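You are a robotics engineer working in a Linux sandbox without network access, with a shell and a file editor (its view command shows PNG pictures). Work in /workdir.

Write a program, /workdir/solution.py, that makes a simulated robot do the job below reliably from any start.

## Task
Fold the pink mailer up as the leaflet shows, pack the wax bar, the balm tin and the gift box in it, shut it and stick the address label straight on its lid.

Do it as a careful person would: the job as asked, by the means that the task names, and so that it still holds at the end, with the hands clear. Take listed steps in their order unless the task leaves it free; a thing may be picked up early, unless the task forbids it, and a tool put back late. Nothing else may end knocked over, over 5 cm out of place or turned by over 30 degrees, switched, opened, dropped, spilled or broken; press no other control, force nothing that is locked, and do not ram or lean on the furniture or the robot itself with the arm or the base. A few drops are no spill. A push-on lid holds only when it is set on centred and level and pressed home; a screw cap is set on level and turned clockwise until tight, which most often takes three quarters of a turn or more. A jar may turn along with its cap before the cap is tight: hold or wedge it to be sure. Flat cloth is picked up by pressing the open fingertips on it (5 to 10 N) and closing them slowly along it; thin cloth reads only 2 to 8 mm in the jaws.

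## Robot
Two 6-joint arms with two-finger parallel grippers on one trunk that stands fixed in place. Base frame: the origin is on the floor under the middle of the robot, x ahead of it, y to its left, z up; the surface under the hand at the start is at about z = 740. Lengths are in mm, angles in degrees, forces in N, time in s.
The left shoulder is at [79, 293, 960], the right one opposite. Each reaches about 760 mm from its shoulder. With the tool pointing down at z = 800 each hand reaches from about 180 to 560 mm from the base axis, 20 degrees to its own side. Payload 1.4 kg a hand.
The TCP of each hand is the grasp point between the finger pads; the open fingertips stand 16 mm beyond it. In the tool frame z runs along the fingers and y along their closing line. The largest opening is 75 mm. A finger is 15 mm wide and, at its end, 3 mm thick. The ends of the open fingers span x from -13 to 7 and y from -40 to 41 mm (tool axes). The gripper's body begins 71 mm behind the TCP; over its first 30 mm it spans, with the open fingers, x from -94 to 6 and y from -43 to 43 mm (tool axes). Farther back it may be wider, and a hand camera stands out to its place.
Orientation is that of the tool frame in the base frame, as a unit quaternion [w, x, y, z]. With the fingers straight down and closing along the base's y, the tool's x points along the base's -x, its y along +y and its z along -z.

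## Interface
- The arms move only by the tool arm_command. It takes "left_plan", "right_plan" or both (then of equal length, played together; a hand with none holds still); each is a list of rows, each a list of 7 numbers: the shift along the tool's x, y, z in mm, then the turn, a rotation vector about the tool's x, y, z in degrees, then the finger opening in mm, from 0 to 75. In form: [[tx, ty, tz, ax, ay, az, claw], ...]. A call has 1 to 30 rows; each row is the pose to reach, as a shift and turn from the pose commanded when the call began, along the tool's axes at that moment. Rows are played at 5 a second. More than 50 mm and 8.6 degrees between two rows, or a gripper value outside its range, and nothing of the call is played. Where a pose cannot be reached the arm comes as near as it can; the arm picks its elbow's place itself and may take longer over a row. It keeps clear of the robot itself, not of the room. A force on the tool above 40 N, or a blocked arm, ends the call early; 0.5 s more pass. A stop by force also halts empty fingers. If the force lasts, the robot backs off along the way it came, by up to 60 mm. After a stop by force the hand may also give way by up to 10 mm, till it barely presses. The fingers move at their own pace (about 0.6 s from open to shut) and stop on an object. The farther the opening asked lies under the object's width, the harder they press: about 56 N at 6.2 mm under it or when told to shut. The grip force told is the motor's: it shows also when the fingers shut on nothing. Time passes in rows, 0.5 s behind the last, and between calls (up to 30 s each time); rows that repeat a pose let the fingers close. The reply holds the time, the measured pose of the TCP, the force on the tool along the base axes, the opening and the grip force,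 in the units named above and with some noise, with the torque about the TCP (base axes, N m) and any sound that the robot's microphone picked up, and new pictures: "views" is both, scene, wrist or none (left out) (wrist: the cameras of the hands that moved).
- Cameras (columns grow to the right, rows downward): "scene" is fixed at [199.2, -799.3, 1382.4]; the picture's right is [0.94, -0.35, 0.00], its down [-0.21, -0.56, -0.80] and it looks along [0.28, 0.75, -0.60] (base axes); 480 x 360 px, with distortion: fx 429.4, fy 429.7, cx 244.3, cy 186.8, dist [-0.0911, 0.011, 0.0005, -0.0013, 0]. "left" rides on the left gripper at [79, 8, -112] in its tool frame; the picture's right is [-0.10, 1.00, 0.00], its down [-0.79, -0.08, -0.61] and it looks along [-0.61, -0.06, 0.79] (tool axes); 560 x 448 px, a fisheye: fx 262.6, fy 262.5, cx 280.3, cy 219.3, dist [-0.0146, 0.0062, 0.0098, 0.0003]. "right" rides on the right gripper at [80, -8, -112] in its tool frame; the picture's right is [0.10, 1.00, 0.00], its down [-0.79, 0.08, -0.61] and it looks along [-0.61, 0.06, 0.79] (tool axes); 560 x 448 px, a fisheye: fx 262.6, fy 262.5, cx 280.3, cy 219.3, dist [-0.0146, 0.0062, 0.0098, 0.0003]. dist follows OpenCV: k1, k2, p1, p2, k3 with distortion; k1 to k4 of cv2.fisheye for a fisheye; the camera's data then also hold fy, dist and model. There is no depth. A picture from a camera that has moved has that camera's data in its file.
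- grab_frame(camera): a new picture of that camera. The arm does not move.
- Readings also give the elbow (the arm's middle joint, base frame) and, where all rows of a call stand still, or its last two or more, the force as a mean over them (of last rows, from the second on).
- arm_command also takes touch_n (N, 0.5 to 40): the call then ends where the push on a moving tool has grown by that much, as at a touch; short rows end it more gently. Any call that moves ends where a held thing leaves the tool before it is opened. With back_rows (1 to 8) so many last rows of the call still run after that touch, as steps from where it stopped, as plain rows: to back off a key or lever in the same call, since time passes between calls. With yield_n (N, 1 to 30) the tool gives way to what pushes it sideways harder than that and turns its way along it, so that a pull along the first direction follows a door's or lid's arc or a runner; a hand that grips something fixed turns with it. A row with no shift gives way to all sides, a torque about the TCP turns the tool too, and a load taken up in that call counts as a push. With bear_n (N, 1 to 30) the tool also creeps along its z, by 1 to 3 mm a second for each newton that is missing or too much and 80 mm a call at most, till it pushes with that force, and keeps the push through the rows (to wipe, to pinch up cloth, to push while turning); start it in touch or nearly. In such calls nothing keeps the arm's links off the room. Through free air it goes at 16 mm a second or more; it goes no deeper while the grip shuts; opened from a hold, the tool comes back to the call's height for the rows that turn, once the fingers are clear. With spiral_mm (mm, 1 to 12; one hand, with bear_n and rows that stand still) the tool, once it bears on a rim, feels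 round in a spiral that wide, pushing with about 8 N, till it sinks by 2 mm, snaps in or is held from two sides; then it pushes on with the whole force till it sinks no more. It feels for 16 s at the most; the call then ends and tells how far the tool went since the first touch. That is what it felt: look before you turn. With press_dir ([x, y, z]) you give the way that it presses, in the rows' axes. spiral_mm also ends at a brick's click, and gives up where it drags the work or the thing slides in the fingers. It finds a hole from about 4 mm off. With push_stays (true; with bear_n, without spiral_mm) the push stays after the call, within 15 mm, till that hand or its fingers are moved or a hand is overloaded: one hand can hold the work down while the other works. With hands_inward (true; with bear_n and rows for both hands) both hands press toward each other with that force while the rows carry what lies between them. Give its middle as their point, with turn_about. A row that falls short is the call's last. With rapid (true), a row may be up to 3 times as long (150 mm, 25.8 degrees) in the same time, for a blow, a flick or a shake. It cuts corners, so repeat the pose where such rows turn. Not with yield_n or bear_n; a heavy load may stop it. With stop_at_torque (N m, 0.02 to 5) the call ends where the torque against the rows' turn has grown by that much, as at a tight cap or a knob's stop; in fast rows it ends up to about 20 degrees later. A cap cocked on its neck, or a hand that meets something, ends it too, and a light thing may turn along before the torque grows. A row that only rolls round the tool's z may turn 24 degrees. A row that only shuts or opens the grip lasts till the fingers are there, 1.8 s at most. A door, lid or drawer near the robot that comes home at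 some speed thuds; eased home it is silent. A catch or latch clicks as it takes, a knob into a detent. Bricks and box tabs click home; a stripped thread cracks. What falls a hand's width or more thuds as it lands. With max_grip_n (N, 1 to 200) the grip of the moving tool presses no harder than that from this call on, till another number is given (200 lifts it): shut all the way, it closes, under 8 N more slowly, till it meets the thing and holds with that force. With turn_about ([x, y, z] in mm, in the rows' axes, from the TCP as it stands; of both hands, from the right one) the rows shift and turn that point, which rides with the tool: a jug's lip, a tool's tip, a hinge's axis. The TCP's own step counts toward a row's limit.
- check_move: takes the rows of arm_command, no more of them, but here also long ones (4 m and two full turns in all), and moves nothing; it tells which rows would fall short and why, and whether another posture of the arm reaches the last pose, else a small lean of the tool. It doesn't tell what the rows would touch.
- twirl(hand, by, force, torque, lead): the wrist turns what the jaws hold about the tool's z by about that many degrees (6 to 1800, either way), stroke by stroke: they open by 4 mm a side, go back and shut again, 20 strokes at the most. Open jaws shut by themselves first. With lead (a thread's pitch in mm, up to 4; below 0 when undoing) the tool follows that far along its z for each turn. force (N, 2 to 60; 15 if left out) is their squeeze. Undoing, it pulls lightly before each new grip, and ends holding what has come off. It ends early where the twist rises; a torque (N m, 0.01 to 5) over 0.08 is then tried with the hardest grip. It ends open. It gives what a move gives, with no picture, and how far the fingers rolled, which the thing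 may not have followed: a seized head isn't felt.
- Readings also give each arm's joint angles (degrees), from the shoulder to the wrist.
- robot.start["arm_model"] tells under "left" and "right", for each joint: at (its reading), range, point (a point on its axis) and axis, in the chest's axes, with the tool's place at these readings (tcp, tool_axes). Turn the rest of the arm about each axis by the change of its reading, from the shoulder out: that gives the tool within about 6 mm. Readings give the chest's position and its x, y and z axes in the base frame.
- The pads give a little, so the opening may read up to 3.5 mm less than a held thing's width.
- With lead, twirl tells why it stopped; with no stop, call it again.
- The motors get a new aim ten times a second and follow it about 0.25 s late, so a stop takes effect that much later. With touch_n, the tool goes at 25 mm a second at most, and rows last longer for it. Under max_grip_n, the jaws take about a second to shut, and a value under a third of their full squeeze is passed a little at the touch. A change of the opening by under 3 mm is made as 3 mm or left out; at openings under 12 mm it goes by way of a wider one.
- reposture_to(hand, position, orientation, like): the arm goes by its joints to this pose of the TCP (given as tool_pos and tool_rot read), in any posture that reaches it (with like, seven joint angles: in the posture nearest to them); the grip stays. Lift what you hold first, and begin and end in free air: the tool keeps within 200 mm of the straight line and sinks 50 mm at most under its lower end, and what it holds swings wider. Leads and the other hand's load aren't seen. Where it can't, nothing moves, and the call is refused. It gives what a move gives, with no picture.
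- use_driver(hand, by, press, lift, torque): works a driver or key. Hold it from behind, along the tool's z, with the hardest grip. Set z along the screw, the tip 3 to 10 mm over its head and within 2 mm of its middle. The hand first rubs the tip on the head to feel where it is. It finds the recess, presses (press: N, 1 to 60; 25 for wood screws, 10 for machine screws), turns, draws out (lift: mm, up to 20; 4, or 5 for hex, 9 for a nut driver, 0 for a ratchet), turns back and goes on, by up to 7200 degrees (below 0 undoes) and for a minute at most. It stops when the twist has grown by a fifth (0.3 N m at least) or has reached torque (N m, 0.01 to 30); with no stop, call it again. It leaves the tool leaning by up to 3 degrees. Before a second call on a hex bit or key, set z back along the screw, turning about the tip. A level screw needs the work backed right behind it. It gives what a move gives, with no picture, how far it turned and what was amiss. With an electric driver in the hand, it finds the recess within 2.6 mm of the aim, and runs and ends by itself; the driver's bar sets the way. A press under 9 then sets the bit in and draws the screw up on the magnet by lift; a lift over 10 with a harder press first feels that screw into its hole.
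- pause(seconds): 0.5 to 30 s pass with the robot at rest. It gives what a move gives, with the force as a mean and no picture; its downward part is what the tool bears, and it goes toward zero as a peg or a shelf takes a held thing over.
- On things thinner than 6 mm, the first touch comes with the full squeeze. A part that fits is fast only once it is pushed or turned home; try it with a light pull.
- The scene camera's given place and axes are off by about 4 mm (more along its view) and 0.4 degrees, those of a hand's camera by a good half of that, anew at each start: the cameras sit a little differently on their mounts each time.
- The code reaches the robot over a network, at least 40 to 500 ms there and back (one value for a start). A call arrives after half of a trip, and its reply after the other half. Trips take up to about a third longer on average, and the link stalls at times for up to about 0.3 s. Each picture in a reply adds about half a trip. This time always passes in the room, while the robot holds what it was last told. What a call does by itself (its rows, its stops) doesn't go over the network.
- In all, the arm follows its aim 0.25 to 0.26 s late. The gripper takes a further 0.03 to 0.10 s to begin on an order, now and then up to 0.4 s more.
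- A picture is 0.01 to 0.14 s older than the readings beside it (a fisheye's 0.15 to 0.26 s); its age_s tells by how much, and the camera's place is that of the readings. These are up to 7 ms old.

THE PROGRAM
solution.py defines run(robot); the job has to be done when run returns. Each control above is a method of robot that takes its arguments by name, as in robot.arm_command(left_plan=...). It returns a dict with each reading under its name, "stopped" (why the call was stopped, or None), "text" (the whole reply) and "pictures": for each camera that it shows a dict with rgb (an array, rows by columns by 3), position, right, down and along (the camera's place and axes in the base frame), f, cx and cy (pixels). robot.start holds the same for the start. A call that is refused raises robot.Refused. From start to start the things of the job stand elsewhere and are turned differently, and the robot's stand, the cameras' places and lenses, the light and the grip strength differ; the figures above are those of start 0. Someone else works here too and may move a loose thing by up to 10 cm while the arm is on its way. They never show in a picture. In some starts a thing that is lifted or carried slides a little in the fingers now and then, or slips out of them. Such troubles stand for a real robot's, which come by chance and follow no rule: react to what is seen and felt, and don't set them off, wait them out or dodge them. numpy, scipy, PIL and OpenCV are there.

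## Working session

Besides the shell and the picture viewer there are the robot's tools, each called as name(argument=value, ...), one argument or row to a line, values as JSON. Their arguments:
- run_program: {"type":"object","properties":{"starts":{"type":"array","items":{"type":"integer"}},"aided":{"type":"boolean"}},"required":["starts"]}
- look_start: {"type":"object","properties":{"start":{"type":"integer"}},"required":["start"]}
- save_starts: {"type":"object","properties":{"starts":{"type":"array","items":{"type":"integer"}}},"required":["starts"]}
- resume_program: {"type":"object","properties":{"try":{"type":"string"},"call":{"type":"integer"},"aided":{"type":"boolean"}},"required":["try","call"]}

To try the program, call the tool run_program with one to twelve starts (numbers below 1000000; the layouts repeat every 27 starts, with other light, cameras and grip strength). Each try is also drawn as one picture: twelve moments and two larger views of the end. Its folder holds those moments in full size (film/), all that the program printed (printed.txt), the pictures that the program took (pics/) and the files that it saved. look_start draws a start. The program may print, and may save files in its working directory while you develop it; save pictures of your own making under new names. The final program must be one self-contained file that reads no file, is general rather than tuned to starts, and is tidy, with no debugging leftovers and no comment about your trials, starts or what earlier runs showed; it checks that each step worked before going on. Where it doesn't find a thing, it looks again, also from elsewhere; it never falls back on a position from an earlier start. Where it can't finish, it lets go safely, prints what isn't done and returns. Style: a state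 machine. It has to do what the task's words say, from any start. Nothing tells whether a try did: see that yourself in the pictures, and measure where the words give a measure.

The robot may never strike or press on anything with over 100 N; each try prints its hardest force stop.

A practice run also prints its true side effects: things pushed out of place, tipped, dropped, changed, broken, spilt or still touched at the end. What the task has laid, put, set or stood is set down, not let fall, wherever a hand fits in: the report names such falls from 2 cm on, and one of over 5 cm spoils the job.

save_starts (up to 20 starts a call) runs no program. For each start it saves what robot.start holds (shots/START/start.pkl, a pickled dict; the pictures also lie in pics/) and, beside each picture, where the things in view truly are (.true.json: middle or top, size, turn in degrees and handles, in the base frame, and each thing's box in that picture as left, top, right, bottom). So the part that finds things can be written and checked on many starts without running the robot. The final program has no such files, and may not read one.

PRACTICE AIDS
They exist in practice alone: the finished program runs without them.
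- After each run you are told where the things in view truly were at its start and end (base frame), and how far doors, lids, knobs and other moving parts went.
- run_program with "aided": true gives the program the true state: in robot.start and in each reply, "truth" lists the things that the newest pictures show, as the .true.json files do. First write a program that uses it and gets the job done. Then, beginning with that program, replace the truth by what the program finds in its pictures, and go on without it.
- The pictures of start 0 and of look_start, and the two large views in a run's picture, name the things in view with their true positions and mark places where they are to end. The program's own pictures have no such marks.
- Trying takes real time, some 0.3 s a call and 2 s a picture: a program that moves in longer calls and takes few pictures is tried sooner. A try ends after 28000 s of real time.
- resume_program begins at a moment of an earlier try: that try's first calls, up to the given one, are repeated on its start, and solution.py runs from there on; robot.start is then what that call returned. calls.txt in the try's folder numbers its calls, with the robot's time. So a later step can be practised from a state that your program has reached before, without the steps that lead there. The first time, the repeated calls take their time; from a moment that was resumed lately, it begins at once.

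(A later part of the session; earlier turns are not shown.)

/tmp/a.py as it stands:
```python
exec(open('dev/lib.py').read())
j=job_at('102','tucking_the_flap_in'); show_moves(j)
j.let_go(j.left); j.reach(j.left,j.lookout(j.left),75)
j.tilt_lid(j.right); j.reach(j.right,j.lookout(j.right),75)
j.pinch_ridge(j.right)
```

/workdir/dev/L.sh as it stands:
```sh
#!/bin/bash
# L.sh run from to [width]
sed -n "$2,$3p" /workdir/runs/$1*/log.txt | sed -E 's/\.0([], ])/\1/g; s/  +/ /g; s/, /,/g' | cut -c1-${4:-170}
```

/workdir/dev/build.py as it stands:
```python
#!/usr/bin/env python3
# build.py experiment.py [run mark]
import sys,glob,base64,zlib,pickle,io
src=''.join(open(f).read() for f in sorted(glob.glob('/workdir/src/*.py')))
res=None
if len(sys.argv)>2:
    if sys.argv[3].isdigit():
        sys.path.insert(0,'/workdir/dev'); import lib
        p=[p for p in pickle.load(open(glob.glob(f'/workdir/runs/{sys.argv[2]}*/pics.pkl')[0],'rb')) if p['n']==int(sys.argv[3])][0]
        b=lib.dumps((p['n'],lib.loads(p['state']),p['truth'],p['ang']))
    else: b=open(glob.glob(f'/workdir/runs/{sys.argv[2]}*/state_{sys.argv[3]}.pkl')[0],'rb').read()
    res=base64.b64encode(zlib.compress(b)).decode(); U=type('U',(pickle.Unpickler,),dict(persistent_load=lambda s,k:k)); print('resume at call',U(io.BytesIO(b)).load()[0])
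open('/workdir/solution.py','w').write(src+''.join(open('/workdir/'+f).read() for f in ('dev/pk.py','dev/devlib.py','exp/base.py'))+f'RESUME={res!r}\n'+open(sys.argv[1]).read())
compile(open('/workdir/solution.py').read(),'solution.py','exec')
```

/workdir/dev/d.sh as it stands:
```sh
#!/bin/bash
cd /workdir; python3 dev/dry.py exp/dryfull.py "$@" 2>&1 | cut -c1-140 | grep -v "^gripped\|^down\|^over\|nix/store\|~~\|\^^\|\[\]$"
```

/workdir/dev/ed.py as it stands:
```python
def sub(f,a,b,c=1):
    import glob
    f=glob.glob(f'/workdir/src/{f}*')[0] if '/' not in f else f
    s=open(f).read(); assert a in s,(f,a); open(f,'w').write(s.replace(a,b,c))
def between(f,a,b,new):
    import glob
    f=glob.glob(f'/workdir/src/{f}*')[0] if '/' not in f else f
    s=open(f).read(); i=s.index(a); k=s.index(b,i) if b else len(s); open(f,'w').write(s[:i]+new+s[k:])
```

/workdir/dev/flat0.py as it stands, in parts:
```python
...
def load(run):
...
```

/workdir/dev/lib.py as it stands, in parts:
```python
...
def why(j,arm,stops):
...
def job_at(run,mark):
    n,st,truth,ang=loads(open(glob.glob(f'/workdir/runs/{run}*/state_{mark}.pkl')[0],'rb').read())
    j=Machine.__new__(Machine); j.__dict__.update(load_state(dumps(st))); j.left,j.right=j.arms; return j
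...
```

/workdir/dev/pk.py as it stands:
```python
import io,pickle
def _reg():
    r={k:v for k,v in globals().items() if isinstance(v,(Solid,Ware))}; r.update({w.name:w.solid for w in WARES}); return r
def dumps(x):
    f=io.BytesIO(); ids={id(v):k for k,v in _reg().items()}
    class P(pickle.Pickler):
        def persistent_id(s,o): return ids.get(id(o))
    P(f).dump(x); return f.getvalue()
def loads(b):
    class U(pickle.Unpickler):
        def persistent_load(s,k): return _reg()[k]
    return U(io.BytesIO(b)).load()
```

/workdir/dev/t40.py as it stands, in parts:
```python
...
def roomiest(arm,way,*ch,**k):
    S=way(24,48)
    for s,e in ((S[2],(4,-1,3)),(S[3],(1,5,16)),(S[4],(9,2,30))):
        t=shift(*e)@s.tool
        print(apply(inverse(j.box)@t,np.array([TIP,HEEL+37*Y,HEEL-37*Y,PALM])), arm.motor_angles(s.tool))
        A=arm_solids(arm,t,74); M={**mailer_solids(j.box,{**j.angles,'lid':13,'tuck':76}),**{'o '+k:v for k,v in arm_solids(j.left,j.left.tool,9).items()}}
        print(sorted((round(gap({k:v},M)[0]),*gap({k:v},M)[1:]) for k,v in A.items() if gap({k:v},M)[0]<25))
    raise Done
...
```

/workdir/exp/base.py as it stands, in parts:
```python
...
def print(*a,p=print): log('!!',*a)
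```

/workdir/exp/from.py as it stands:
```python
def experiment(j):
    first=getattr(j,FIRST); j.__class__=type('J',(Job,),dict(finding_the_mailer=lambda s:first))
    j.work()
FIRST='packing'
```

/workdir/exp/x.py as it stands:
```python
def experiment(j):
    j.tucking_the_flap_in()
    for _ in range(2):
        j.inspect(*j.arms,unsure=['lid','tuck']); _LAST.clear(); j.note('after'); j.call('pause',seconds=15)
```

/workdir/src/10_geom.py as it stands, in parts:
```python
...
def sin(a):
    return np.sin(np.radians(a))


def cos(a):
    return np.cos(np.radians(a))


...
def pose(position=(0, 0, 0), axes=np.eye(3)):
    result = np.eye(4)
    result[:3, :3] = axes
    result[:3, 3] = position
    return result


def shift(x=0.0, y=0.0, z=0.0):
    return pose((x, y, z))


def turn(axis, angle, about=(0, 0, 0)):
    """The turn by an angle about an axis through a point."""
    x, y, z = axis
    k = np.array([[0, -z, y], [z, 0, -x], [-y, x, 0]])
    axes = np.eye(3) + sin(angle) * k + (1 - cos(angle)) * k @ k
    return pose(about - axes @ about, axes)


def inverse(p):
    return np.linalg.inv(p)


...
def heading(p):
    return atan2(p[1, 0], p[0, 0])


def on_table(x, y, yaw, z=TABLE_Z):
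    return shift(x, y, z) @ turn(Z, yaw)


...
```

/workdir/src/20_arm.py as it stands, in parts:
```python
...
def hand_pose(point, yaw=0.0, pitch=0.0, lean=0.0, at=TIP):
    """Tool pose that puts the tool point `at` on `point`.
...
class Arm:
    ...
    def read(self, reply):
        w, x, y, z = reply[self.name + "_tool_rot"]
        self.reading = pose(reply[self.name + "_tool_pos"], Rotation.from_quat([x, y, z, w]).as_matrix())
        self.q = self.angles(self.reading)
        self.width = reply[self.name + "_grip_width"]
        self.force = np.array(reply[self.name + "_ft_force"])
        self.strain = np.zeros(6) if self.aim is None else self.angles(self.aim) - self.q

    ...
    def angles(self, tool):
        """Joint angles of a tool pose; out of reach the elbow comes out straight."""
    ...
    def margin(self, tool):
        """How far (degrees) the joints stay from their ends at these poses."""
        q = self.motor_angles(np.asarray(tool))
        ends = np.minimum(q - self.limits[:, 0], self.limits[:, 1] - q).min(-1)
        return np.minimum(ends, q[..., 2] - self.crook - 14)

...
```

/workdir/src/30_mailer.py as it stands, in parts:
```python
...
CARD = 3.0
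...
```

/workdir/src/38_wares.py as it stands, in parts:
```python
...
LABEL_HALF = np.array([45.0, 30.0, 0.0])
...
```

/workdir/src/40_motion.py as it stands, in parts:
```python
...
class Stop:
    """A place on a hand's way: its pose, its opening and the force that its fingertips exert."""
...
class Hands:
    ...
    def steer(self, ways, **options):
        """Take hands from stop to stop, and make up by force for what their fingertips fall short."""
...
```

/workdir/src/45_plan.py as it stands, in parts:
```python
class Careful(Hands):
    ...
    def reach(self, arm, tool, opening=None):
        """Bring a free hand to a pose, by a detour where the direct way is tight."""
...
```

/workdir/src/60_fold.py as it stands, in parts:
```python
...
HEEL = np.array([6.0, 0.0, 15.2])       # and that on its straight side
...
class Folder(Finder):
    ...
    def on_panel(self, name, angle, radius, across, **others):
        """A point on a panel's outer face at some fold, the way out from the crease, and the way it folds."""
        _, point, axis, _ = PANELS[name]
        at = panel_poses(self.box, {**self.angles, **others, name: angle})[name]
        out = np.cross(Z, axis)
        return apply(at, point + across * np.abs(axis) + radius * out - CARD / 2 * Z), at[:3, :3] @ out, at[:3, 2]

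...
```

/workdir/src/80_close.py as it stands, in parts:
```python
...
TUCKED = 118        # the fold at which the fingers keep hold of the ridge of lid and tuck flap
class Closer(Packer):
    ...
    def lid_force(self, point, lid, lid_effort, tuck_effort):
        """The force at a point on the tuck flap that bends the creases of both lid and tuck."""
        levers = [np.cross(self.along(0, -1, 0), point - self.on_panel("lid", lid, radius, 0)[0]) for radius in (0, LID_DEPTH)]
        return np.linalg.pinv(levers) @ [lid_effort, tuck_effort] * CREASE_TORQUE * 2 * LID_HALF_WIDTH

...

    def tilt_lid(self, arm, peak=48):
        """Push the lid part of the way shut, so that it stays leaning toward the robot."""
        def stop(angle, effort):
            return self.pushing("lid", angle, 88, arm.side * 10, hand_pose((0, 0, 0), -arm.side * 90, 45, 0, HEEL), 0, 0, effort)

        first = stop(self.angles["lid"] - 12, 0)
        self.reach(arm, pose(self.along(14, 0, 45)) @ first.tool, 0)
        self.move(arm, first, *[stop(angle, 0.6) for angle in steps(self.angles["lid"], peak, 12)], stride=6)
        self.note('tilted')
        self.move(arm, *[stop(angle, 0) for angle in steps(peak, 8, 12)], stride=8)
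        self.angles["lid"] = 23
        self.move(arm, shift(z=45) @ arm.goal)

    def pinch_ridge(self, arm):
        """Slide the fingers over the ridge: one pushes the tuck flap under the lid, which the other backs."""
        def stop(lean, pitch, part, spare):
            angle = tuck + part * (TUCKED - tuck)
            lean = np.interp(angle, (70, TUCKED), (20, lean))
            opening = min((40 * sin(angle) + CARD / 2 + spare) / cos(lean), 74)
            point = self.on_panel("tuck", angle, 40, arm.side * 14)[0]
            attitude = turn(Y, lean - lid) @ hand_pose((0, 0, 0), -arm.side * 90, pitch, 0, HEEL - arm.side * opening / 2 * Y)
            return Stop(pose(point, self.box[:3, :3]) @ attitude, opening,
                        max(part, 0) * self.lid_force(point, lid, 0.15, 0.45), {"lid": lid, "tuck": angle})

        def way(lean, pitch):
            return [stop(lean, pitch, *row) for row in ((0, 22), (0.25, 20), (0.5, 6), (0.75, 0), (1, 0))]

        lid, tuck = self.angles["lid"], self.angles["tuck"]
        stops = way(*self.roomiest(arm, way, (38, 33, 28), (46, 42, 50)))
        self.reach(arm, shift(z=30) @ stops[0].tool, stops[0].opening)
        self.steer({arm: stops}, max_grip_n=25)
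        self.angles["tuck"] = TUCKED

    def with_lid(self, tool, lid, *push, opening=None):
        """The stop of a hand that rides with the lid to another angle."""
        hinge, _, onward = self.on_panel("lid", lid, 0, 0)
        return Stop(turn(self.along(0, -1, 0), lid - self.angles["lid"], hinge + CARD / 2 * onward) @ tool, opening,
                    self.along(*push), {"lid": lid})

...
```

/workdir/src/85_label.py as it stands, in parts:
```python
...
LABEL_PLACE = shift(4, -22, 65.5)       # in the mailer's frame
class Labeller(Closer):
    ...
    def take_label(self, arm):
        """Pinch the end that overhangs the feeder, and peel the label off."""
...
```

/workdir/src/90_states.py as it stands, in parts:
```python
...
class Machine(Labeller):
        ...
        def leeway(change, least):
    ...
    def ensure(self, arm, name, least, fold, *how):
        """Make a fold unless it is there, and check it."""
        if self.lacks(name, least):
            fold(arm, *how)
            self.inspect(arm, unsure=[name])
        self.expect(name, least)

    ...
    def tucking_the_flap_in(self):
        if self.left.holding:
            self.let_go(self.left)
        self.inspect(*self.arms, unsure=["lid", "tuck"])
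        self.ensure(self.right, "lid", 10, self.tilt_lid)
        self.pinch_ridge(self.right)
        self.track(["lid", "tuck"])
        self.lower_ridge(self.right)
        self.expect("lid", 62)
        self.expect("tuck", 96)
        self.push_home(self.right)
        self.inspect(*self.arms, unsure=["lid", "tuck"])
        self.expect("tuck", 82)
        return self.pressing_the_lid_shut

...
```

resume_program(
  try="102_start0",
  call=415,
  aided=true,
)

```text
start 0: the program ran to its end; ended at 1042 s after 16 calls; force stops 0; side effects: none; picture: runs/107_start0/film.png
truly, at the start (base frame, mm): pink mailer middle [362.0, -96.0, 741.0], turned -73.0 degrees; wax bar middle [435.0, 245.0, 753.0], turned -79.0 degrees; pink mailer inside top [366.0, -95.0, 743.0], turned -73.0 degrees; balm tin middle [350.0, 224.0, 753.0], turned -68.0 degrees; gift box middle [521.0, 266.0, 753.0], turned -72.0 degrees; address label middle [431.0, -420.0, 815.0], turned -54.0 degrees; pink mailer left inner wall middle [303.0, 92.0, 741.0], turned to 0.0 degrees (shut 90.0, open 0.0); order tray middle [435.0, 245.0, 744.0], turned -76.0 degrees; pink mailer left wall top middle [313.0, 58.0, 741.0], turned to 0.0 degrees (shut 90.0, open 0.0); pink mailer front wall middle [277.0, -123.0, 741.0], turned to 0.0 degrees (shut 90.0, open 0.0); pink mailer left back ear middle [411.0, 40.0, 741.0], turned to 0.0 degrees (shut 90.0, open 0.0); pink mailer left outer wall middle [324.0, 24.0, 741.0], turned to -0.0 degrees (shut 90.0, open 0.0); pink mailer right front ear middle [313.0, -232.0, 741.0], turned to -0.0 degrees (shut 90.0, open 0.0); pink mailer right outer wall middle [400.0, -216.0, 741.0], turned to -0.0 degrees (shut 90.0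, open 0.0); pink mailer left lid wing middle [499.0, 58.0, 741.0], turned to 0.0 degrees (shut 90.0, open 0.0); pink mailer right wall top middle [410.0, -251.0, 741.0], turned to 0.0 degrees (shut 90.0, open 0.0)
truly, at the end (base frame, mm): pink mailer middle [383.0, -4.0, 741.0], turned -99.0 degrees; wax bar middle [390.0, -1.0, 752.0], turned -10.0 degrees; pink mailer inside top [387.0, -5.0, 743.0], turned -99.0 degrees; balm tin middle [386.0, 52.0, 752.0], turned -148.0 degrees; gift box middle [373.0, -49.0, 752.0], turned 171.0 degrees; address label middle [431.0, -420.0, 815.0], turned -54.0 degrees; pink mailer left lid wing middle [422.0, 73.0, 859.0], turned to 88.3 degrees (shut 90.0, open 0.0); pink mailer right lid wing middle [395.0, -90.0, 859.0], turned to 88.4 degrees (shut 90.0, open 0.0); pink mailer left wall top middle [397.0, 85.0, 807.0], turned to 87.5 degrees (shut 90.0, open 0.0); pink mailer right wall top middle [368.0, -93.0, 807.0], turned to 89.5 degrees (shut 90.0, open 0.0); pink mailer tuck flap middle [400.0, -7.0, 923.0], turned to 70.1 degrees (shut 90.0, open 0.0); pink mailer left outer wall middle [398.0, 88.0, 774.0], turned to 89.6 degrees (shut 90.0, open 0.0); pink mailer left inner wall middle [397.0, 81.0, 775.0], turned to 91.9 degrees (shut 90.0, open 0.0); pink mailer right outer wall middle [368.0, -96.0, 774.0], turned to 89.6 degrees (shut 90.0, open 0.0); pink mailer right inner wall middle [369.0, -89.0, 775.0], turned to 89.8 degrees (shut 90.0, open 0.0); pink mailer lid middle [432.0, -12.0, 861.0], turned to 3.9 degrees (shut 90.0, open 0.0)
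truly, parts that move: pink mailer left inner wall turns from 90 (shut) to 0 (open) degrees: 0 at the start, 0 to 91.9 on the way, 91.9 at the end; pink mailer left wall top turns from 90 (shut) to 0 (open) degrees: 0 at the start, 0 to 88.6 on the way, 87.5 at the end; pink mailer front wall turns from 90 (shut) to 0 (open) degrees: 0 at the start, 0 to 89.5 on the way, 89.5 at the end; pink mailer left back ear turns from 90 (shut) to 0 (open) degrees: 0 at the start, 0 to 0 on the way, 0 at the end; pink mailer left outer wall turns from 90 (shut) to 0 (open) degrees: -0 at the start, -0 to 89.7 on the way, 89.6 at the end; pink mailer right front ear turns from 90 (shut) to 0 (open) degrees: -0 at the start, -0 to -0 on the way, -0 at the end; pink mailer right outer wall turns from 90 (shut) to 0 (open) degrees: -0 at the start, -0 to 89.6 on the way, 89.6 at the end; pink mailer left lid wing turns from 90 (shut) to 0 (open) degrees: 0 at the start, 0 to 88.5 on the way, 88.3 at the end
```

```bash
cd /workdir && dev/L.sh 107 2 60 220 | grep -v ware
```

```text
[423] tilted [384,-4,741] -9 0 front=89.5 back=91.2 lid=15 tuck=70 LW=88 LT=88 LI=92 RW=88 RO=90 RT=90 RI=90 | l (-23,150,176) (1,0,1) F(-1,0,-2) w75 r (-11,-8,129) (-3,-2,-2) F(2,1,0) w0
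[428] seen (374,-5,-10) [-0.3 -0.4 0.1] sh0.91 lid=6/4
[431] seen (373,-5,-10) [-1.2 -0.4 -0.1] sh0.94 tuck=67/70
 File "solution.py",line 2229,in ensure
 self.expect(name,least)
 File "solution.py",line 2159,in expect
 raise Trouble(f"the {name} stands at {self.angles.get(name,0):.0f} degrees")
<run_path>.Trouble: the lid stands at 6 degrees

!! CRASH
== mark end 431 t 1042.2
real 54.88 cpu 10.08 pics 6
```

```bash
cd /workdir && python3 - <<'E'
exec(open('dev/ed.py').read())
between('80','    def tilt_lid','    def with_lid','''    def pinch_ridge(self, arm):
        """Slide the fingers over the ridge: one pushes the tuck flap under the lid, which the other backs."""
        def stop(lean, pitch, part, spare, forward):
            angle, tilt = tuck + part * (TUCKED - tuck), lid + forward * max(18 - lid, 0)
            lean += 18 * (part - 1) - max(lid - 18 * part, 0)
            opening = min((39 * sin(angle) + CARD / 2 + spare) / cos(lean + tilt), 74)
            point = self.on_panel("tuck", angle, 39, arm.side * 14, lid=tilt)[0]
            attitude = turn(Y, lean) @ hand_pose((0, 0, 0), -arm.side * 90, pitch, 0, HEEL - arm.side * opening / 2 * Y)
            return Stop(pose(point, self.box[:3, :3]) @ attitude, opening,
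                        part * self.lid_force(point, tilt, 0.45, 0.55), {"lid": tilt, "tuck": angle})

        def way(lean, pitch):
            return [stop(lean, pitch, *row) for row in (
                (0, 24, 0), (0.25, 22, 0.08), (0.5, 14, 0.18), (0.75, 2, 0.3), (0.9, 0, 0.6), (1, 0, 1))]

        lid, tuck = self.angles["lid"], self.angles["tuck"]
        stops = way(*self.roomiest(arm, way, (22, 17, 12), (46, 42, 50)))
        self.reach(arm, shift(z=30) @ stops[0].tool, stops[0].opening)
        self.steer({arm: [Stop(shift(z=8) @ stops[0].tool), *stops]}, max_grip_n=25)
        self.angles.update(stops[-1].angles)

''')
sub('90','''        self.ensure(self.right, "lid", 10, self.tilt_lid)
''','')
E
sed -i 's/^j.tilt_lid.*//' /tmp/a.py
python3 /tmp/a.py 2>&1 | tail -n +7 | grep -v "room \[\]"| cut -c1-170; python3 dev/build.py exp/x.py 102 tucking_the_flap_in
```

```text
r [ 27. -14. 222.] [ 89. -14. 217.] 62 [0 0 0] 29
r [ 27. -14. 200.] [ 89. -14. 195.] 62 [0 0 0] 34
r [ 27. -14. 192.] [ 89. -14. 187.] 62 [ 0. -0. -0.] 36
r [ 21. -14. 183.] [ 83. -14. 174.] 63 [ 0.  -0.  -0.7] 33
r [ 16. -14. 174.] [ 71. -14. 161.] 56 [ 0.1 -0.  -1.3] 30
r [ 13. -14. 164.] [ 55. -14. 151.] 44 [ 0.2 -0.  -2. ] 27
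r [  5. -14. 154.] [ 45. -14. 139.] 43 [ 0.6 -0.  -2.4] 27
r [ -5. -14. 143.] [ 38. -14. 126.] 47 [ 1.1 -0.  -2.7] 29
resume at call 415
```

resume_program(
  try="102_start0",
  call=415,
  aided=true,
)

```text
start 0: the program ran to its end; ended at 1122 s after 36 calls; force stops 0; side effects: none; picture: runs/108_start0/film.png
truly, at the start (base frame, mm): pink mailer middle [362.0, -96.0, 741.0], turned -73.0 degrees; wax bar middle [435.0, 245.0, 753.0], turned -79.0 degrees; pink mailer inside top [366.0, -95.0, 743.0], turned -73.0 degrees; balm tin middle [350.0, 224.0, 753.0], turned -68.0 degrees; gift box middle [521.0, 266.0, 753.0], turned -72.0 degrees; address label middle [431.0, -420.0, 815.0], turned -54.0 degrees; pink mailer left inner wall middle [303.0, 92.0, 741.0], turned to 0.0 degrees (shut 90.0, open 0.0); order tray middle [435.0, 245.0, 744.0], turned -76.0 degrees; pink mailer left wall top middle [313.0, 58.0, 741.0], turned to 0.0 degrees (shut 90.0, open 0.0); pink mailer front wall middle [277.0, -123.0, 741.0], turned to 0.0 degrees (shut 90.0, open 0.0); pink mailer left back ear middle [411.0, 40.0, 741.0], turned to 0.0 degrees (shut 90.0, open 0.0); pink mailer left outer wall middle [324.0, 24.0, 741.0], turned to -0.0 degrees (shut 90.0, open 0.0); pink mailer right front ear middle [313.0, -232.0, 741.0], turned to -0.0 degrees (shut 90.0, open 0.0); pink mailer right outer wall middle [400.0, -216.0, 741.0], turned to -0.0 degrees (shut 90.0, open 0.0); pink mailer left lid wing middle [499.0, 58.0, 741.0], turned to 0.0 degrees (shut 90.0, open 0.0); pink mailer right wall top middle [410.0, -251.0, 741.0], turned to 0.0 degrees (shut 90.0, open 0.0)
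truly, at the end (base frame, mm): address label middle [431.0, -420.0, 815.0], turned -54.0 degrees; pink mailer right wall top middle [431.0, -96.0, 807.0], turned to 89.5 degrees (shut 90.0, open 0.0); pink mailer left wall top middle [434.0, 85.0, 807.0], turned to 87.5 degrees (shut 90.0, open 0.0); pink mailer right lid wing middle [432.0, -88.0, 780.0], turned to 89.1 degrees (shut 90.0, open 0.0); pink mailer right outer wall middle [430.0, -99.0, 774.0], turned to 89.6 degrees (shut 90.0, open 0.0); pink mailer left lid wing middle [435.0, 77.0, 780.0], turned to 89.1 degrees (shut 90.0, open 0.0); pink mailer left outer wall middle [434.0, 88.0, 774.0], turned to 89.6 degrees (shut 90.0, open 0.0); pink mailer right inner wall middle [431.0, -92.0, 775.0], turned to 89.8 degrees (shut 90.0, open 0.0); pink mailer left inner wall middle [434.0, 81.0, 775.0], turned to 91.9 degrees (shut 90.0, open 0.0); pink mailer lid middle [432.0, -5.0, 804.0], turned to 91.2 degrees (shut 90.0, open 0.0); order tray middle [435.0, 245.0, 744.0], turned -76.0 degrees; pink mailer front wall middle [375.0, -4.0, 774.0], turned to 89.2 degrees (shut 90.0, open 0.0); label feeder middle [461.0, -397.0, 777.0], turned -54.0 degrees
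truly, parts that move: pink mailer left inner wall turns from 90 (shut) to 0 (open) degrees: 0 at the start, 0 to 91.9 on the way, 91.9 at the end; pink mailer left wall top turns from 90 (shut) to 0 (open) degrees: 0 at the start, 0 to 88.6 on the way, 87.5 at the end; pink mailer front wall turns from 90 (shut) to 0 (open) degrees: 0 at the start, 0 to 89.5 on the way, 89.2 at the end; pink mailer left back ear turns from 90 (shut) to 0 (open) degrees: 0 at the start, 0 to 0 on the way, 0 at the end; pink mailer left outer wall turns from 90 (shut) to 0 (open) degrees: -0 at the start, -0 to 89.7 on the way, 89.6 at the end; pink mailer right front ear turns from 90 (shut) to 0 (open) degrees: -0 at the start, -0 to -0 on the way, -0 at the end; pink mailer right outer wall turns from 90 (shut) to 0 (open) degrees: -0 at the start, -0 to 89.6 on the way, 89.6 at the end; pink mailer left lid wing turns from 90 (shut) to 0 (open) degrees: 0 at the start, 0 to 89.1 on the way, 89.1 at the end
```

```bash
cd /workdir && dev/L.sh 108 2 60 220 | grep -v ware
```

```text
[423] ('steer',[0,0,0]) [435,-4,741] -1 0 back=90.5 lid=-5 tuck=70 LW=88 LO=90 LT=88 LI=92 RW=88 RO=90 RT=90 RI=90 | l (-23,150,176) (1,0,1) F(-1,-1,-2) w75 r (58,-9,204) (-2,1,2) F(2,1,0) w63
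[424] ('steer',[0.2,0,-0.3]) lid=-2 | r (62,-8,193) (2,2,-1) F(3,1,2) w62
[425] ('steer',[-0,-0.3,-0.7]) lid=2 tuck=78 | r (55,-11,183) (1,-1,0) F(-3,0,0) w63
[426] ('steer',[0,-0.2,-1.5]) tuck=90 | r (44,-10,173) (-2,0,1) F(-2,-1,1) w57
[427] ('steer',[0.3,-0,-2.4]) front=89.5 lid=4 tuck=106 | r (35,-10,161) (-1,0,0) F(-2,-1,1) w44
[428] ('steer',[0.8,-0.1,-2.8]) lid=12 tuck=118 | r (26,-10,148) (-1,0,-3) F(-3,0,2) w41
[429] ('steer',[1.3,-0.2,-2.6]) [434,-4,741] -1 0 lid=15 | r (21,-9,143) (3,0,5) F(0,1,2) w47
[431] seen (426,-4,-1) [-1. 1.3 0.3] sh0.98 lid=16/15 tuck=121/118
[432] lower back=90.9 lid=45 | r (-12,-13,111) (-1,-2,0) F(0,0,4) w47
[434] seen (424,-4,-1) [-3.2 1.4 -0.2] sh0.98 lid=45/45 tuck=116/119 LW=94/88 RW=75/88
[435] lower [436,-4,741] -1 0 lid=70 | r (-23,-12,79) (-1,-1,-4) F(0,-1,4) w47
[437] seen (426,-4,-1) [-2.2 1.1 0.3] sh0.99 lid=71/70 LW=96/89 RW=73/89
[438] home [432,-5,741] -1 0 lid=91 tuck=88 | r (-45,-13,77) (-4,-1,-1) F(0,0,11) w72
[440] shut | r (-41,-12,76) (0,0,-2) F(-1,-1,12) w72
[445] seen (421,-6,-2) [-2.9 -0.2 -0.3] sh0.95 lid=90/91 tuck=87 LW=96/89 RW=62/89
[447] seen (421,-6,-2) [-3.2 -0.2 -0.2] sh0.95 LW=96/89 RW=64/89
[447] after [432,-5,741] -1 0 front=89.2 lid=91 LW=89 LO=90 LT=88 LI=92 RW=89 RO=90 RT=90 RI=90 | l (-20,151,176) (1,0,1) F(0,-1,0) w75 r (-18,-148,175) (0,0,0) F(1,0,0) w72
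[450] seen (421,-6,-2) [-2.8 -0.6 -0.2] sh0.95 front=90/89 back=90 lid=90/91 tuck=86 LFE=90 LBE=90 LW=96/89 LO=90/90 LT=90/88 LI=90/92 RFE=90 RBE=90 RW=63/89 RO=90/90 RT=90/90 RI=90/90
[450] after [432,-5,741] -1 0 front=89.2 lid=91 LW=89 LO=90 LT=88 LI=92 RW=89 RO=90 RT=90 RI=90 | l (-20,152,176) (1,1,1) F(0,-1,-1) w75 r (-17,-148,175) (0,-1,0) F(2,0,-1) w72
== mark end 451 t 1122.1
real 171.59 cpu 25.09 pics 14
```

```bash
cd /workdir && cp -r src bak/src_108 && cat src/85_label.py && echo "FIRST='pressing_the_lid_shut'" > /tmp/f && sed -i "s/^FIRST=.*/FIRST='pressing_the_lid_shut'/" exp/from.py && python3 dev/build.py exp/from.py 108 end
```

```text
# ---------------------------------------------------------------- the label

LABEL_PLACE = shift(4, -22, 65.5)       # in the mailer's frame


class Labeller(Closer):

    def laying(self, held, angle, rise=0.0, back=0.0, opening=None):
        """The stop of a hand that holds the label slanting over its place, the far end down."""
        label = shift(-back, 0, rise) @ turn(Y, angle, LABEL_HALF * X) @ turn(Y, max(30 - angle, 0), -30 * X)
        return Stop(self.box @ LABEL_PLACE @ label @ inverse(held), opening, angles={"lid": 90, "front": 90, "tuck": 90})

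    def take_label(self, arm):
        """Pinch the end that overhangs the feeder, and peel the label off."""
        def grasp(roll, askew):
            return turn(Z, askew) @ turn(X, roll) @ hand_pose((0, 0, 0), 0, 90)

        def peeling(askew, roll):
            return [Stop(self.label @ shift(x, 0, z) @ turn(Y, 45) @ grasp(roll, askew), opening) for x, z, opening in
                    ((-75, 25, 30), (-50, 0, 30), (-26, 0, 30), (-26, 10, 30), (-26, 10, 0), (-10, 55, 0), (-10, 95, 0))]

        def way(askew, roll):
            held = inverse(shift(-30) @ grasp(roll, askew))
            return peeling(askew, roll) + [self.laying(held, 36, 30), self.laying(held, 6, 8, 35, 10)]

        del self.things["label"]
        askew, roll = self.roomiest(arm, way, (0, -15, 15, -30, 30, -45, 45), (-90, 90))
        self.reach(arm, peeling(askew, roll)[0].tool, 30)
        if not self.locate_label(self.sight(arm), self.label):
            raise Trouble("the label has been moved")
        del self.things["label"]
        stops = peeling(askew, roll)
        self.move(arm, *stops[1:4], stride=5)
        self.note('under')
        self.grip(arm, 0, max_grip_n=25)
        self.note('gripped')
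        self.move(arm, *stops[5:], stride=3)
        self.label_in_hand = inverse(shift(-30) @ grasp(roll, askew))

    def on_label(self, arm, x, y, z, force=0.0):
        return Stop(self.box @ LABEL_PLACE @ hand_pose((x, y, z), -arm.side * 90, 35, 0, HEEL), None, -force * Z, {"lid": 90})

    def lay_label(self, arm):
        """Lay the label down, and hold it with the other hand while the finger slips out from under it."""
        helper = self.other(arm)
        self.reach(helper, self.hand((20, helper.side * 90, 130), -helper.side * 80, 50), 75)
        self.reach(arm, self.laying(self.label_in_hand, 36, 30).tool)
        self.track()
        expected = arm.tool @ self.label_in_hand @ turn(Y, 6, -15 * X)
        at, share = fit_outline([self.sight(helper)], paper, LABEL_CORNERS, expected, (8, 8, 1, 1, 3, 8))
        self.located(None, at, difference(expected, at), share)
        if share < 0.3:
            raise Slipped("the label is not in the hand")
        x, y, *_, yaw = difference(expected, at)
        held = self.label_in_hand @ on_table(x, y, yaw, 0)
        self.move(arm, *[self.laying(held, angle) for angle in (36, 30, 22, 14, 6)], stride=3)
        self.note('laid')
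        self.reach(helper, self.on_label(helper, 25, 0, 30).tool, 0)
        self.move(helper, *[self.on_label(helper, 25, 0, 0, force) for force in (0, 3, 6, 9)], stride=5)
        self.label_in_hand = None
        self.move(arm, self.laying(held, 6, 3, 0, 10))
        self.move(arm, self.laying(held, 6, 8, 35), self.laying(held, 30, 20, 55), stride=4)
        self.note('out')

    def smooth_label(self, arm):
        if arm.opening > 0:
            self.reach(arm, self.on_label(arm, 25, 0, 30).tool, 0)
        for y, x in itertools.product((0, 18, -18), (28, -2, -32)):
            self.move(arm, Stop(arm.goal), shift(z=12) @ arm.goal, self.on_label(arm, x, y, 12),
                      *[self.on_label(arm, x, y, 0, force) for force in (0, 3, 6, 9, 9)], stride=6)
        self.unpin(arm, rise=60)

    def label_on_lid(self):
        """The label's offset from its place on the lid, or None where it is not seen there."""
        place = self.box @ LABEL_PLACE
        at, share = fit_outline([*map(self.sight, self.arms)], paper, LABEL_CORNERS, place, (15, 15, 1, 0, 0, 15))
        self.located(None, at, difference(place, at), share)
        return difference(place, at) if share > 0.3 else None
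resume at call 451
```

resume_program(
  try="108_start0",
  call=451,
  aided=true,
)

```text
start 0: the program ran to its end; ended at 1126 s after 2 calls; force stops 0; side effects: none; picture: runs/109_start0/film.png
truly, at the start (base frame, mm): pink mailer middle [362.0, -96.0, 741.0], turned -73.0 degrees; wax bar middle [435.0, 245.0, 753.0], turned -79.0 degrees; pink mailer inside top [366.0, -95.0, 743.0], turned -73.0 degrees; balm tin middle [350.0, 224.0, 753.0], turned -68.0 degrees; gift box middle [521.0, 266.0, 753.0], turned -72.0 degrees; address label middle [431.0, -420.0, 815.0], turned -54.0 degrees; pink mailer left inner wall middle [303.0, 92.0, 741.0], turned to 0.0 degrees (shut 90.0, open 0.0); order tray middle [435.0, 245.0, 744.0], turned -76.0 degrees; pink mailer left wall top middle [313.0, 58.0, 741.0], turned to 0.0 degrees (shut 90.0, open 0.0); pink mailer front wall middle [277.0, -123.0, 741.0], turned to 0.0 degrees (shut 90.0, open 0.0); pink mailer left back ear middle [411.0, 40.0, 741.0], turned to 0.0 degrees (shut 90.0, open 0.0); pink mailer left outer wall middle [324.0, 24.0, 741.0], turned to -0.0 degrees (shut 90.0, open 0.0); pink mailer right front ear middle [313.0, -232.0, 741.0], turned to -0.0 degrees (shut 90.0, open 0.0); pink mailer right outer wall middle [400.0, -216.0, 741.0], turned to -0.0 degrees (shut 90.0, open 0.0); pink mailer left lid wing middle [499.0, 58.0, 741.0], turned to 0.0 degrees (shut 90.0, open 0.0); pink mailer right wall top middle [410.0, -251.0, 741.0], turned to 0.0 degrees (shut 90.0, open 0.0)
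truly, at the end (base frame, mm): pink mailer middle [432.0, -5.0, 741.0], turned -91.0 degrees; address label middle [431.0, -420.0, 815.0], turned -54.0 degrees; pink mailer left wall top middle [434.0, 85.0, 807.0], turned to 87.5 degrees (shut 90.0, open 0.0); pink mailer left lid wing middle [435.0, 77.0, 780.0], turned to 89.1 degrees (shut 90.0, open 0.0); pink mailer left outer wall middle [434.0, 88.0, 774.0], turned to 89.6 degrees (shut 90.0, open 0.0); pink mailer left front ear middle [402.0, 85.0, 773.0], turned to 89.5 degrees (shut 90.0, open 0.0); pink mailer left inner wall middle [434.0, 81.0, 775.0], turned to 91.9 degrees (shut 90.0, open 0.0); label feeder middle [461.0, -397.0, 777.0], turned -54.0 degrees; pink mailer lid middle [432.0, -5.0, 804.0], turned to 91.2 degrees (shut 90.0, open 0.0); order tray middle [435.0, 245.0, 744.0], turned -76.0 degrees; pink mailer front wall middle [375.0, -4.0, 774.0], turned to 89.2 degrees (shut 90.0, open 0.0); pink mailer tuck flap middle [378.0, -4.0, 773.0], turned to 88.4 degrees (shut 90.0, open 0.0); pink mailer back wall middle [488.0, -6.0, 774.0], turned to 91.2 degrees (shut 90.0, open 0.0); pink mailer right wall top middle [431.0, -96.0, 807.0], turned to 89.5 degrees (shut 90.0, open 0.0); pink mailer right lid wing middle [432.0, -88.0, 780.0], turned to 89.1 degrees (shut 90.0, open 0.0); pink mailer right inner wall middle [431.0, -92.0, 775.0], turned to 89.8 degrees (shut 90.0, open 0.0)
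truly, parts that move: pink mailer left inner wall turns from 90 (shut) to 0 (open) degrees: 0 at the start, 0 to 91.9 on the way, 91.9 at the end; pink mailer left wall top turns from 90 (shut) to 0 (open) degrees: 0 at the start, 0 to 88.6 on the way, 87.5 at the end; pink mailer front wall turns from 90 (shut) to 0 (open) degrees: 0 at the start, 0 to 89.5 on the way, 89.2 at the end; pink mailer left back ear turns from 90 (shut) to 0 (open) degrees: 0 at the start, 0 to 0 on the way, 0 at the end; pink mailer left outer wall turns from 90 (shut) to 0 (open) degrees: -0 at the start, -0 to 89.7 on the way, 89.6 at the end; pink mailer right front ear turns from 90 (shut) to 0 (open) degrees: -0 at the start, -0 to -0 on the way, -0 at the end; pink mailer right outer wall turns from 90 (shut) to 0 (open) degrees: -0 at the start, -0 to 89.6 on the way, 89.6 at the end; pink mailer left lid wing turns from 90 (shut) to 0 (open) degrees: 0 at the start, 0 to 89.1 on the way, 89.1 at the end
```

```bash
cd /workdir && dev/L.sh 109 1 60 220 | grep -v ware
```

```text
== mark pressing_the_lid_shut 451 t 1122.1
== mark taking_the_label 451 t 1122.1
 at label (12,-411,75) 0 1 [0.7 3.6 0.1 0.2] 0
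 (0,-90) [(-188,'joint',5,0)]
 (0,90) [(-55,'joint',5,8)]
!! Trouble while taking the label: there is no room for the right hand.
!! Not done: taking the label,and the steps after it.
== mark None 453 t 1126.4
== mark end 453 t 1126.4
real 4.38 cpu 1.3 pics 1
```

```bash
cd /workdir && sed -n '/^def why/,$p' dev/devlib.py; cat > /tmp/a.py <<'E'
exec(open('dev/lib.py').read())
j=job_at('109','end'); j.things['label']=0
def ro(arm,way,*ch,**k):
    for c in itertools.product(*ch): print(c,round(j.leeway(arm,way(*c))),why(j,arm,way(*c))[:3])
    raise SystemExit
j.roomiest=ro
print(j.angles)
j.take_label(j.right)
E
python3 /tmp/a.py 2>&1 | cut -c1-400
```

```text
def why(j,arm,stops):
    an=dict(j.angles); op=arm.opening; o=j.other(arm); out=[]
    for i,s in enumerate(stops):
        an.update(s.angles); op=op if s.opening is None else s.opening; S=arm_solids(arm,s.tool,op); M=mailer_solids(j.box,an); F={k:S.pop(k) for k in list(S) if k[:3] in('tip','fin')}
        q=arm.motor_angles(s.tool); e=np.r_[np.minimum(q-arm.limits[:,0],arm.limits[:,1]-q),q[2]-arm.crook-14]
        g1=gap({**S,**F},{**{'o '+k:v for k,v in arm_solids(o,o.goal,o.opening).items()},**PLATFORM}); g2=gap(S,{**M,**TABLE,**j.things}); g3=gap(F,{**{k:v for k,v in M.items() if k not in s.angles and apply(v[1],v[0].middle)[2]>745},**j.things})
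        out+=[(round(3*(e.min()-3)),'joint',int(e.argmin()),i),(round(g1[0]-8),*g1[1:],i),(round(g2[0]),*g2[1:],i),(round(g3[0]+6),*g3[1:],i)]
    seen={}
    for x in sorted(out,key=lambda x:x[0]): seen.setdefault(x[1:3],x)
    return [x for x in seen.values() if x[0]<12][:3]
Arm.held={}
Arm.holding=False
{'front': 90, 'back': 90, 'lid': np.float64(90.22797218682446), 'tuck': np.float64(85.8163812718161), 'left front ear': 90, 'left back ear': 90, 'left wing': np.float64(96.26607690937449), 'left outer': 90, 'left top': 90, 'left inner': 90, 'right front ear': 90, 'right back ear': 90, 'right wing': np.float64(62.66822601507692), 'right outer': 90, 'right top': 90, 'right inner': 90}
(0, -90) -188 [(-188, 'joint', 5, 0)]
(0, 90) -55 [(-55, 'joint', 5, 8)]
(-15, -90) -133 [(-133, 'joint', 5, 0), (-7, 'wrist motor', 'o finger -1', 7)]
(-15, 90) -133 [(-133, 'joint', 5, 8)]
(15, -90) -191 [(-191, 'joint', 5, 2)]
(15, 90) -9 [(-9, 'joint', 5, 8)]
(-30, -90) -83 [(-83, 'joint', 5, 0), (-29, 'wrist motor', 'o finger -1', 7)]
(-30, 90) -166 [(-166, 'joint', 5, 7), (-6, 'camera', 'o tip -1', 7)]
(30, -90) -154 [(-154, 'joint', 5, 5)]
(30, 90) -19 [(-19, 'joint', 3, 6)]
(-45, -90) -92 [(-92, 'joint', 3, 8), (-49, 'joint', 5, 0), (-33, 'wrist', 'o finger -1', 7)]
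(-45, 90) -149 [(-149, 'joint', 5, 7), (-10, 'camera', 'o tip -1', 7)]
(45, -90) -117 [(-117, 'joint', 5, 5), (-2, 'joint', 3, 8)]
(45, 90) -127 [(-127, 'joint', 3, 6)]
```

```bash
cd /workdir && cat dev/dd.sh; python3 -c "
import pickle; L=pickle.load(open('dev/layouts.pkl','rb')); print(type(L),len(L)); k=list(L)[0] if isinstance(L,dict) else 0; print(str(L[k])[:600])"; sed -n 1,200p dev/dry.py | cut -c1-220; cat exp/dryfull.py | cut -c1-220
```

```text
#!/bin/bash
/workdir/dev/d.sh "$@" | grep -v "^astride" | sed -E 's/ +/ /g; s/\. /,/g; s/\.\]/]/; s/ place //' | tr -d '\n' | sed 's/=====/\n/g'
<class 'dict'> 20
{'pink mailer': {'name': 'pink mailer', 'centre': [412.0, -94.0, 741.0], 'size': [186.0, 113.0, 3.0], 'yaw': -110.0, 'tilt': 0, 'foot_top_z': [740.0, 743.0], 'box': [105, 153, 207, 229]}, 'wax bar': {'name': 'wax bar', 'centre': [451.0, 249.0, 753.0], 'size': [75.0, 45.0, 18.0], 'yaw': -87.0, 'tilt': 0, 'foot_top_z': [744.0, 762.0], 'box': [331, 178, 379, 214]}, 'pink mailer inside': {'name': 'pink mailer inside', 'top': [416.0, -95.0, 743.0], 'size': [142.0, 86.0], 'yaw': -110.0}, 'balm tin': {'name': 'balm tin', 'centre': [363.0, 240.0, 753.0], 'size': [52.0, 52.0, 19.0], 'yaw': -76.0, 'tilt
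# dry.py exp.py [x y yaw]...: kinematic run with clearances
exec(open('/workdir/dev/lib.py').read())
class Aided:
    reply={}; clicks=0
    def observe(j,*a,**k): j.note('seen '+k.get('tag',''))
    def note(j,tag=''):
        w=j.worst
        if isinstance(tag,tuple) and tag[0]=='heaved': print('   heaved',round(tag[1]))
        old=j.__dict__.setdefault('told',set()); new={(k,round(v[0]/2),*v[1:-1]):f'{k} {v[0]:.0f} '+'/'.join(map(str,v[1:])) for k,v in w.items() if v[0]<LIM[k]}
        if set(new)-old: print(f'{str(tag):16s}','; '.join(t for k,t in new.items() if k not in old))
        old|=set(new)
        j.worst={}
    def check(j,angles=(),tag=''):
        S={a:arm_solids(a,a.goal,a.opening) for a in j.arms}; M=mailer_solids(j.box,j.angles)
        def up(k,v):
            if v[0]<j.worst.get(k,(99,))[0]: j.worst[k]=(*v,tag)
        up('hands',gap(*S.values()))
        for a,s in S.items():
            n=a.name[0]; q=a.wanted; e=np.r_[np.minimum(q-a.limits[:,0],a.limits[:,1]-q),q[2]-a.crook-14]; up('joint',(e.min(),n,e.argmin()))
            up('room',(*gap({k:v for k,v in s.items() if 'tip' not in k},{**PLATFORM,**TABLE,**j.things}),n))
            up('card',(*gap({k:v for k,v in s.items() if 'tip' not in k and 'finger' not in k},M),n))
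            up('finger',(*gap({k:v for k,v in s.items() if 'tip' in k or 'finger' in k},{k:v for k,v in M.items() if k not in angles and k not in j.touch.get(a,()) and v[1][2,2]<.999}),n))
    def together(j,ways,stride=20.,twist=5.,**o):
        for i,stops in enumerate(zip(*ways.values())):
            stops=[s if isinstance(s,Stop) else Stop(s) for s in stops]; st=[(a.goal,a.opening) for a in ways]; a0=dict(j.angles); an={k:v for s in stops for k,v in s.angles.items()}
            for a,s in zip(ways,stops): j.touch[a]=list(s.angles)
            n=max(max(np.linalg.norm(d[:3])/20,np.linalg.norm(d[3:])/10,1) for (g,_),s in zip(st,stops) for d in [difference(g,s.tool)])
            for p in steps(0,1,1/n):
                for a,s,(g,w) in zip(ways,stops,st):
                    a.q=a.wanted=a.motor_angles(between(g,s.tool,p)); a.width=a.opening=w if s.opening is None else w+(s.opening-w)*p; a.push=np.array(s.push,float)
                for k,v in an.items(): j.angles[k]=a0.get(k,0)+(v-a0.get(k,0))*p
                j.check(an,f'{i}')
    def drive(j,plans,openings=None,pushes=None,**o):
        for a,w in (openings or {}).items(): a.width=a.opening=np.atleast_1d(w)[-1]
        for i in range(max([len(r) for r in plans.values()],default=0))[::-3][::-1]:
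            for a,r in plans.items(): a.q=a.wanted=r[i]; j.touch[a]=()
            j.check(tag='swing')
    def roomiest(j,arm,way,*ch,**kw):
        try: b=super().roomiest(arm,way,*ch,**kw)
        except Trouble:
            for c in list(itertools.product(*ch))[:3]: print('   ',c,why(j,arm,way(*c)))
            raise
        w=why(j,arm,way(*b)); nm=way.__qualname__.split('.')[1]
        if (w and w[0][0]<8) or (nm!='reach' and b!=tuple(c[0] for c in ch)): print('   ',nm,b,w)
        return b
    def true_at(j,name): return on_table(*{'wax bar':(500,320,-90,744),'balm tin':(410,315,0,744),'gift box':(600,325,0,744),'address label':(439,-390,-100,815)}[name])
    def look(j,a): pass
    def call(j,*a,**k): return dict(text='',stopped=None)
    def reposture(j,a,t): a.q=a.wanted=a.motor_angles(t)
def mark(j,n): j.note('mark '+n); loads(dumps({k:v for k,v in j.__dict__.items() if k in('things','wares')}))
def show(j,tag='',pic=None): j.note(tag)
Arm.learn_friction=lambda *a:None
LIM=dict(hands=15,joint=8,room=10,card=8,finger=3); VERB=0; DRY=1; log=lambda *a:'place' in a[0] and print(*a)
exec(open(sys.argv[1]).read())
lay=pickle.load(open('/workdir/dev/layouts.pkl','rb'))
def one(s):
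    import io,contextlib; o=io.StringIO()
    with contextlib.redirect_stdout(o):
        print('=====',s); T=lay[s]; g=lambda n,z=740:on_table(*T[n]['centre'][:2],T[n]['yaw']+90,z)
        n,st,truth,ang=pickle.load(open('/workdir/runs/018_start13/state_cal.pkl','rb')); st=load_state(pickle.dumps(st))
        j=Job.__new__(Job); j.__dict__.update(st); j.left,j.right=j.arms; j.box=g('pink mailer'); j.worst={}; j.touch={}; j.things={}; j.angles={}
        tray=g('order tray',744) if 'order tray' in T else on_table(j.box[0,3]+70,j.box[1,3]+340,0,744)
        j.TRUE={'stand':T['stand'],'wax bar':tray@turn(Z,90),'balm tin':tray@shift(-88),'gift box':tray@shift(88),'address label':g('address label',815)@turn(Z,-90)}
        for a in j.arms: a.strain*=0
        try: experiment(j); j.note('end')
        except Trouble as e: print('TROUBLE',e)
    return o.getvalue()
Aided.true_at=lambda j,n:j.TRUE[n]
import multiprocessing as mp
with mp.get_context('fork').Pool() as p: print(''.join(p.map(one,[int(x) for x in sys.argv[2:]] or [13])))
import os
class Job(Aided,Machine):
    TRIES=1; robot=type('R',(),dict(Refused=KeyboardInterrupt))
    def reached(j,state): mark(j,state.__name__ if state else 'end'); state and state.__name__==STOP and 1/0
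    def drag(j,t): print('   DRAG'); super().drag(t)
    def slide(j,a,t): print('   SLIDE'); super().slide(a,t)
    def track(j,unsure=()): j.observe()
    def sight(j,a): return None
    def located(*a): pass
    def finding_the_mailer(j): j.table_edge=j.box[0,3]-142; j.things["leaflet"]=STAND,j.TRUE["stand"]; return j.finding_the_other_things
    def locate(j,s,w):
        at=j.wares.setdefault(w,j.true_at(w.name)); j.things[w.name]=w.solid,at; return True
    def grip(j,arm,opening,**k):
        super().grip(arm,opening,**k)
        if k.get('max_grip_n')==20: arm.width=48
    def check_load(j,a,w): pass
def fit_outline(s,c,k,at,sp): return at,1
def experiment(j):
    global find_feeder; find_feeder=lambda s:(j.true_at('address label')@turn(Z,90),2)
    j.__dict__.update(locked=set(),wares={},packed=set(),label=None,label_in_hand=None,touched=set(),B=0)
    with suppress(ZeroDivisionError): j.work()
LIM.update(hands=8,joint=4,room=4,card=0,finger=float(os.environ.get("FING",-99)))
import os; STOP=os.environ.get('STOP')
```

```bash
cd /workdir && cat > dev/t50.py <<'E'
exec(open('/workdir/dev/lib.py').read())
j=job_at('109','end'); arm=j.right
lay=pickle.load(open('/workdir/dev/layouts.pkl','rb'))
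def grasp(roll,askew): return turn(Z,askew)@turn(X,roll)@hand_pose((0,0,0),0,90)
def peel(L,a,r,t=45,tw=0): return arm.margin([L@shift(x,0,z)@turn(Y,t)@turn(X,tw)@grasp(r,a) for x,z in ((-75,25),(-50,0),(-26,0),(-10,55),(-10,95))]).min()
def layy(B,a,r,t=30):
    held=inverse(shift(-30)@grasp(r,a))
    return arm.margin([B@LABEL_PLACE@shift(-b,0,z)@turn(Y,an,LABEL_HALF*X)@turn(Y,max(t-an,0),-30*X)@inverse(held) for an,z,b in((36,30,0),(6,0,0),(6,8,35))]).min()
A=range(-45,46,5)
print('askew        ',*[f'{a:4d}' for a in A])
for B in [(420,-10,0),(420,-10,15),(420,-10,-15),(420,-70,0),(390,-10,0),(450,-10,0)]:
  for r in(90,-90):
    for t in (30,40)[:1+(B==(420,-10,0))]: print(f'{str(B):14s}',r,t,*[f'{max(layy(on_table(*B),a,r,t),-9):3.0f}' for a in A])
for s,T in sorted(lay.items(),key=lambda k:k[1]['address label']['yaw']):
    t=T['address label']; L=on_table(*t['centre'][:2],t['yaw']+90,815)
    print(f'{s:2d}',np.r_[L[:2,3],heading(L)].astype(int),*[(r,(ok[0],ok[-1]) if ok else '') for r in (90,-90) for ok in [[a for a in A if peel(L,a,r)>5]]])
E
python3 dev/t50.py
```

```text
askew          -45  -40  -35  -30  -25  -20  -15  -10   -5    0    5   10   15   20   25   30   35   40   45
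(420, -10, 0)  90 30  -9  -9  -9  -9  -9  -9  -9  -9  -9  -9  -6  -2   2   5   8   3  -2  -5  -7
(420, -10, 0)  90 40  -9  -9  -9  -9  -9  -9  -9  -9  -9  -9  -9  -6  -2   1   4   6   8   9  10
(420, -10, 0)  -90 30  -9  -5  11  25  25  26  28  29  32  35  39  36  32  27  24  20  14   7   1
(420, -10, 0)  -90 40  -9  -6  10  23  34  35  37  39  42  45  47  41  36  32  28  24  21  19  17
(420, -10, 15) 90 30  -9  -9  -9  -9  -9  -9  -2   3   7  11  14  14  14  11  10   9  10  10  12
(420, -10, 15) -90 30  20  21  22  24  27  30  34  38  35  31  27  23  20  17  15  12   9   6   4
(420, -10, -15) 90 30  -9  -9  -9  -9  -9  -9  -9  -9  -9  -9  -9  -9  -9  -9  -9  -5  -2  -4  -9
(420, -10, -15) -90 30  -9  -9  -9  -9   1  15  28  28  28  29  30  32  35  38  38  33  25  17   9
(420, -70, 0)  90 30  -9  -9  -9  -9  -9  -9  -9  -9  -9  -4   2   6   6   3  -2  -6  -8  -9  -9
(420, -70, 0)  -90 30   5  18  23  24  25  26  28  31  34  33  27  23  18  15  11   9   3  -4  -9
(390, -10, 0)  90 30  -9  -9  -9  -9  -9  -9  -9  -9  -9  -9  -9  -7  -2   2   5  -2  -8  -9  -9
(390, -10, 0)  -90 30  -9  -5   9  22  26  26  27  28  30  33  36  35  30  25  21  17  11   4  -3
(450, -10, 0)  90 30  -9  -9  -9  -9  -9  -9  -9  -9  -9  -6  -2   2   6   8  10   8   5   2   1
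(450, -10, 0)  -90 30  -9  -9  13  24  25  26  28  31  34  38  42  39  35  31  27  22  16  10   5
17 [ 515 -244  -29] (90, (35, 45)) (-90, (-30, 45))
18 [ 503 -424  -26] (90, (-20, 45)) (-90, (-45, 45))
 4 [ 502 -453  -25] (90, (-30, 45)) (-90, (-45, 45))
14 [ 431 -332  -23] (90, (-5, 45)) (-90, (-45, 25))
15 [ 439 -307  -20] (90, (0, 45)) (-90, (-45, 30))
 6 [ 425 -460  -18] (90, (-45, 45)) (-90, (-45, 20))
19 [ 465 -332  -16] (90, (-15, 45)) (-90, (-45, 45))
13 [ 439 -390  -10] (90, (-40, 45)) (-90, (-45, 25))
10 [ 437 -414   -7] (90, (-45, 45)) (-90, (-45, 15))
 1 [ 472 -365   -2] (90, (-45, 45)) (-90, (-45, 20))
11 [ 507 -346    6] (90, (-45, 45)) (-90, (-45, 15))
 3 [ 419 -426    7] (90, (-30, 45)) (-90, (-45, -40))
12 [ 467 -447    9] (90, (-45, 40)) (-90, (-45, -20))
 8 [ 377 -346   10] (90, (-5, 45)) (-90, (-45, -45))
 2 [ 403 -415   11] (90, (-25, 45)) (-90, '')
 7 [ 515 -437   11] (90, (-45, 40)) (-90, (-45, -20))
 5 [ 473 -466   14] (90, (-45, 30)) (-90, (-45, -45))
16 [ 535 -400   21] (90, (-45, 30)) (-90, (-45, -30))
 9 [ 394 -275   26] (90, (-15, 45)) (-90, (-45, -45))
 0 [ 431 -420   36] (90, (-45, 20)) (-90, '')
```

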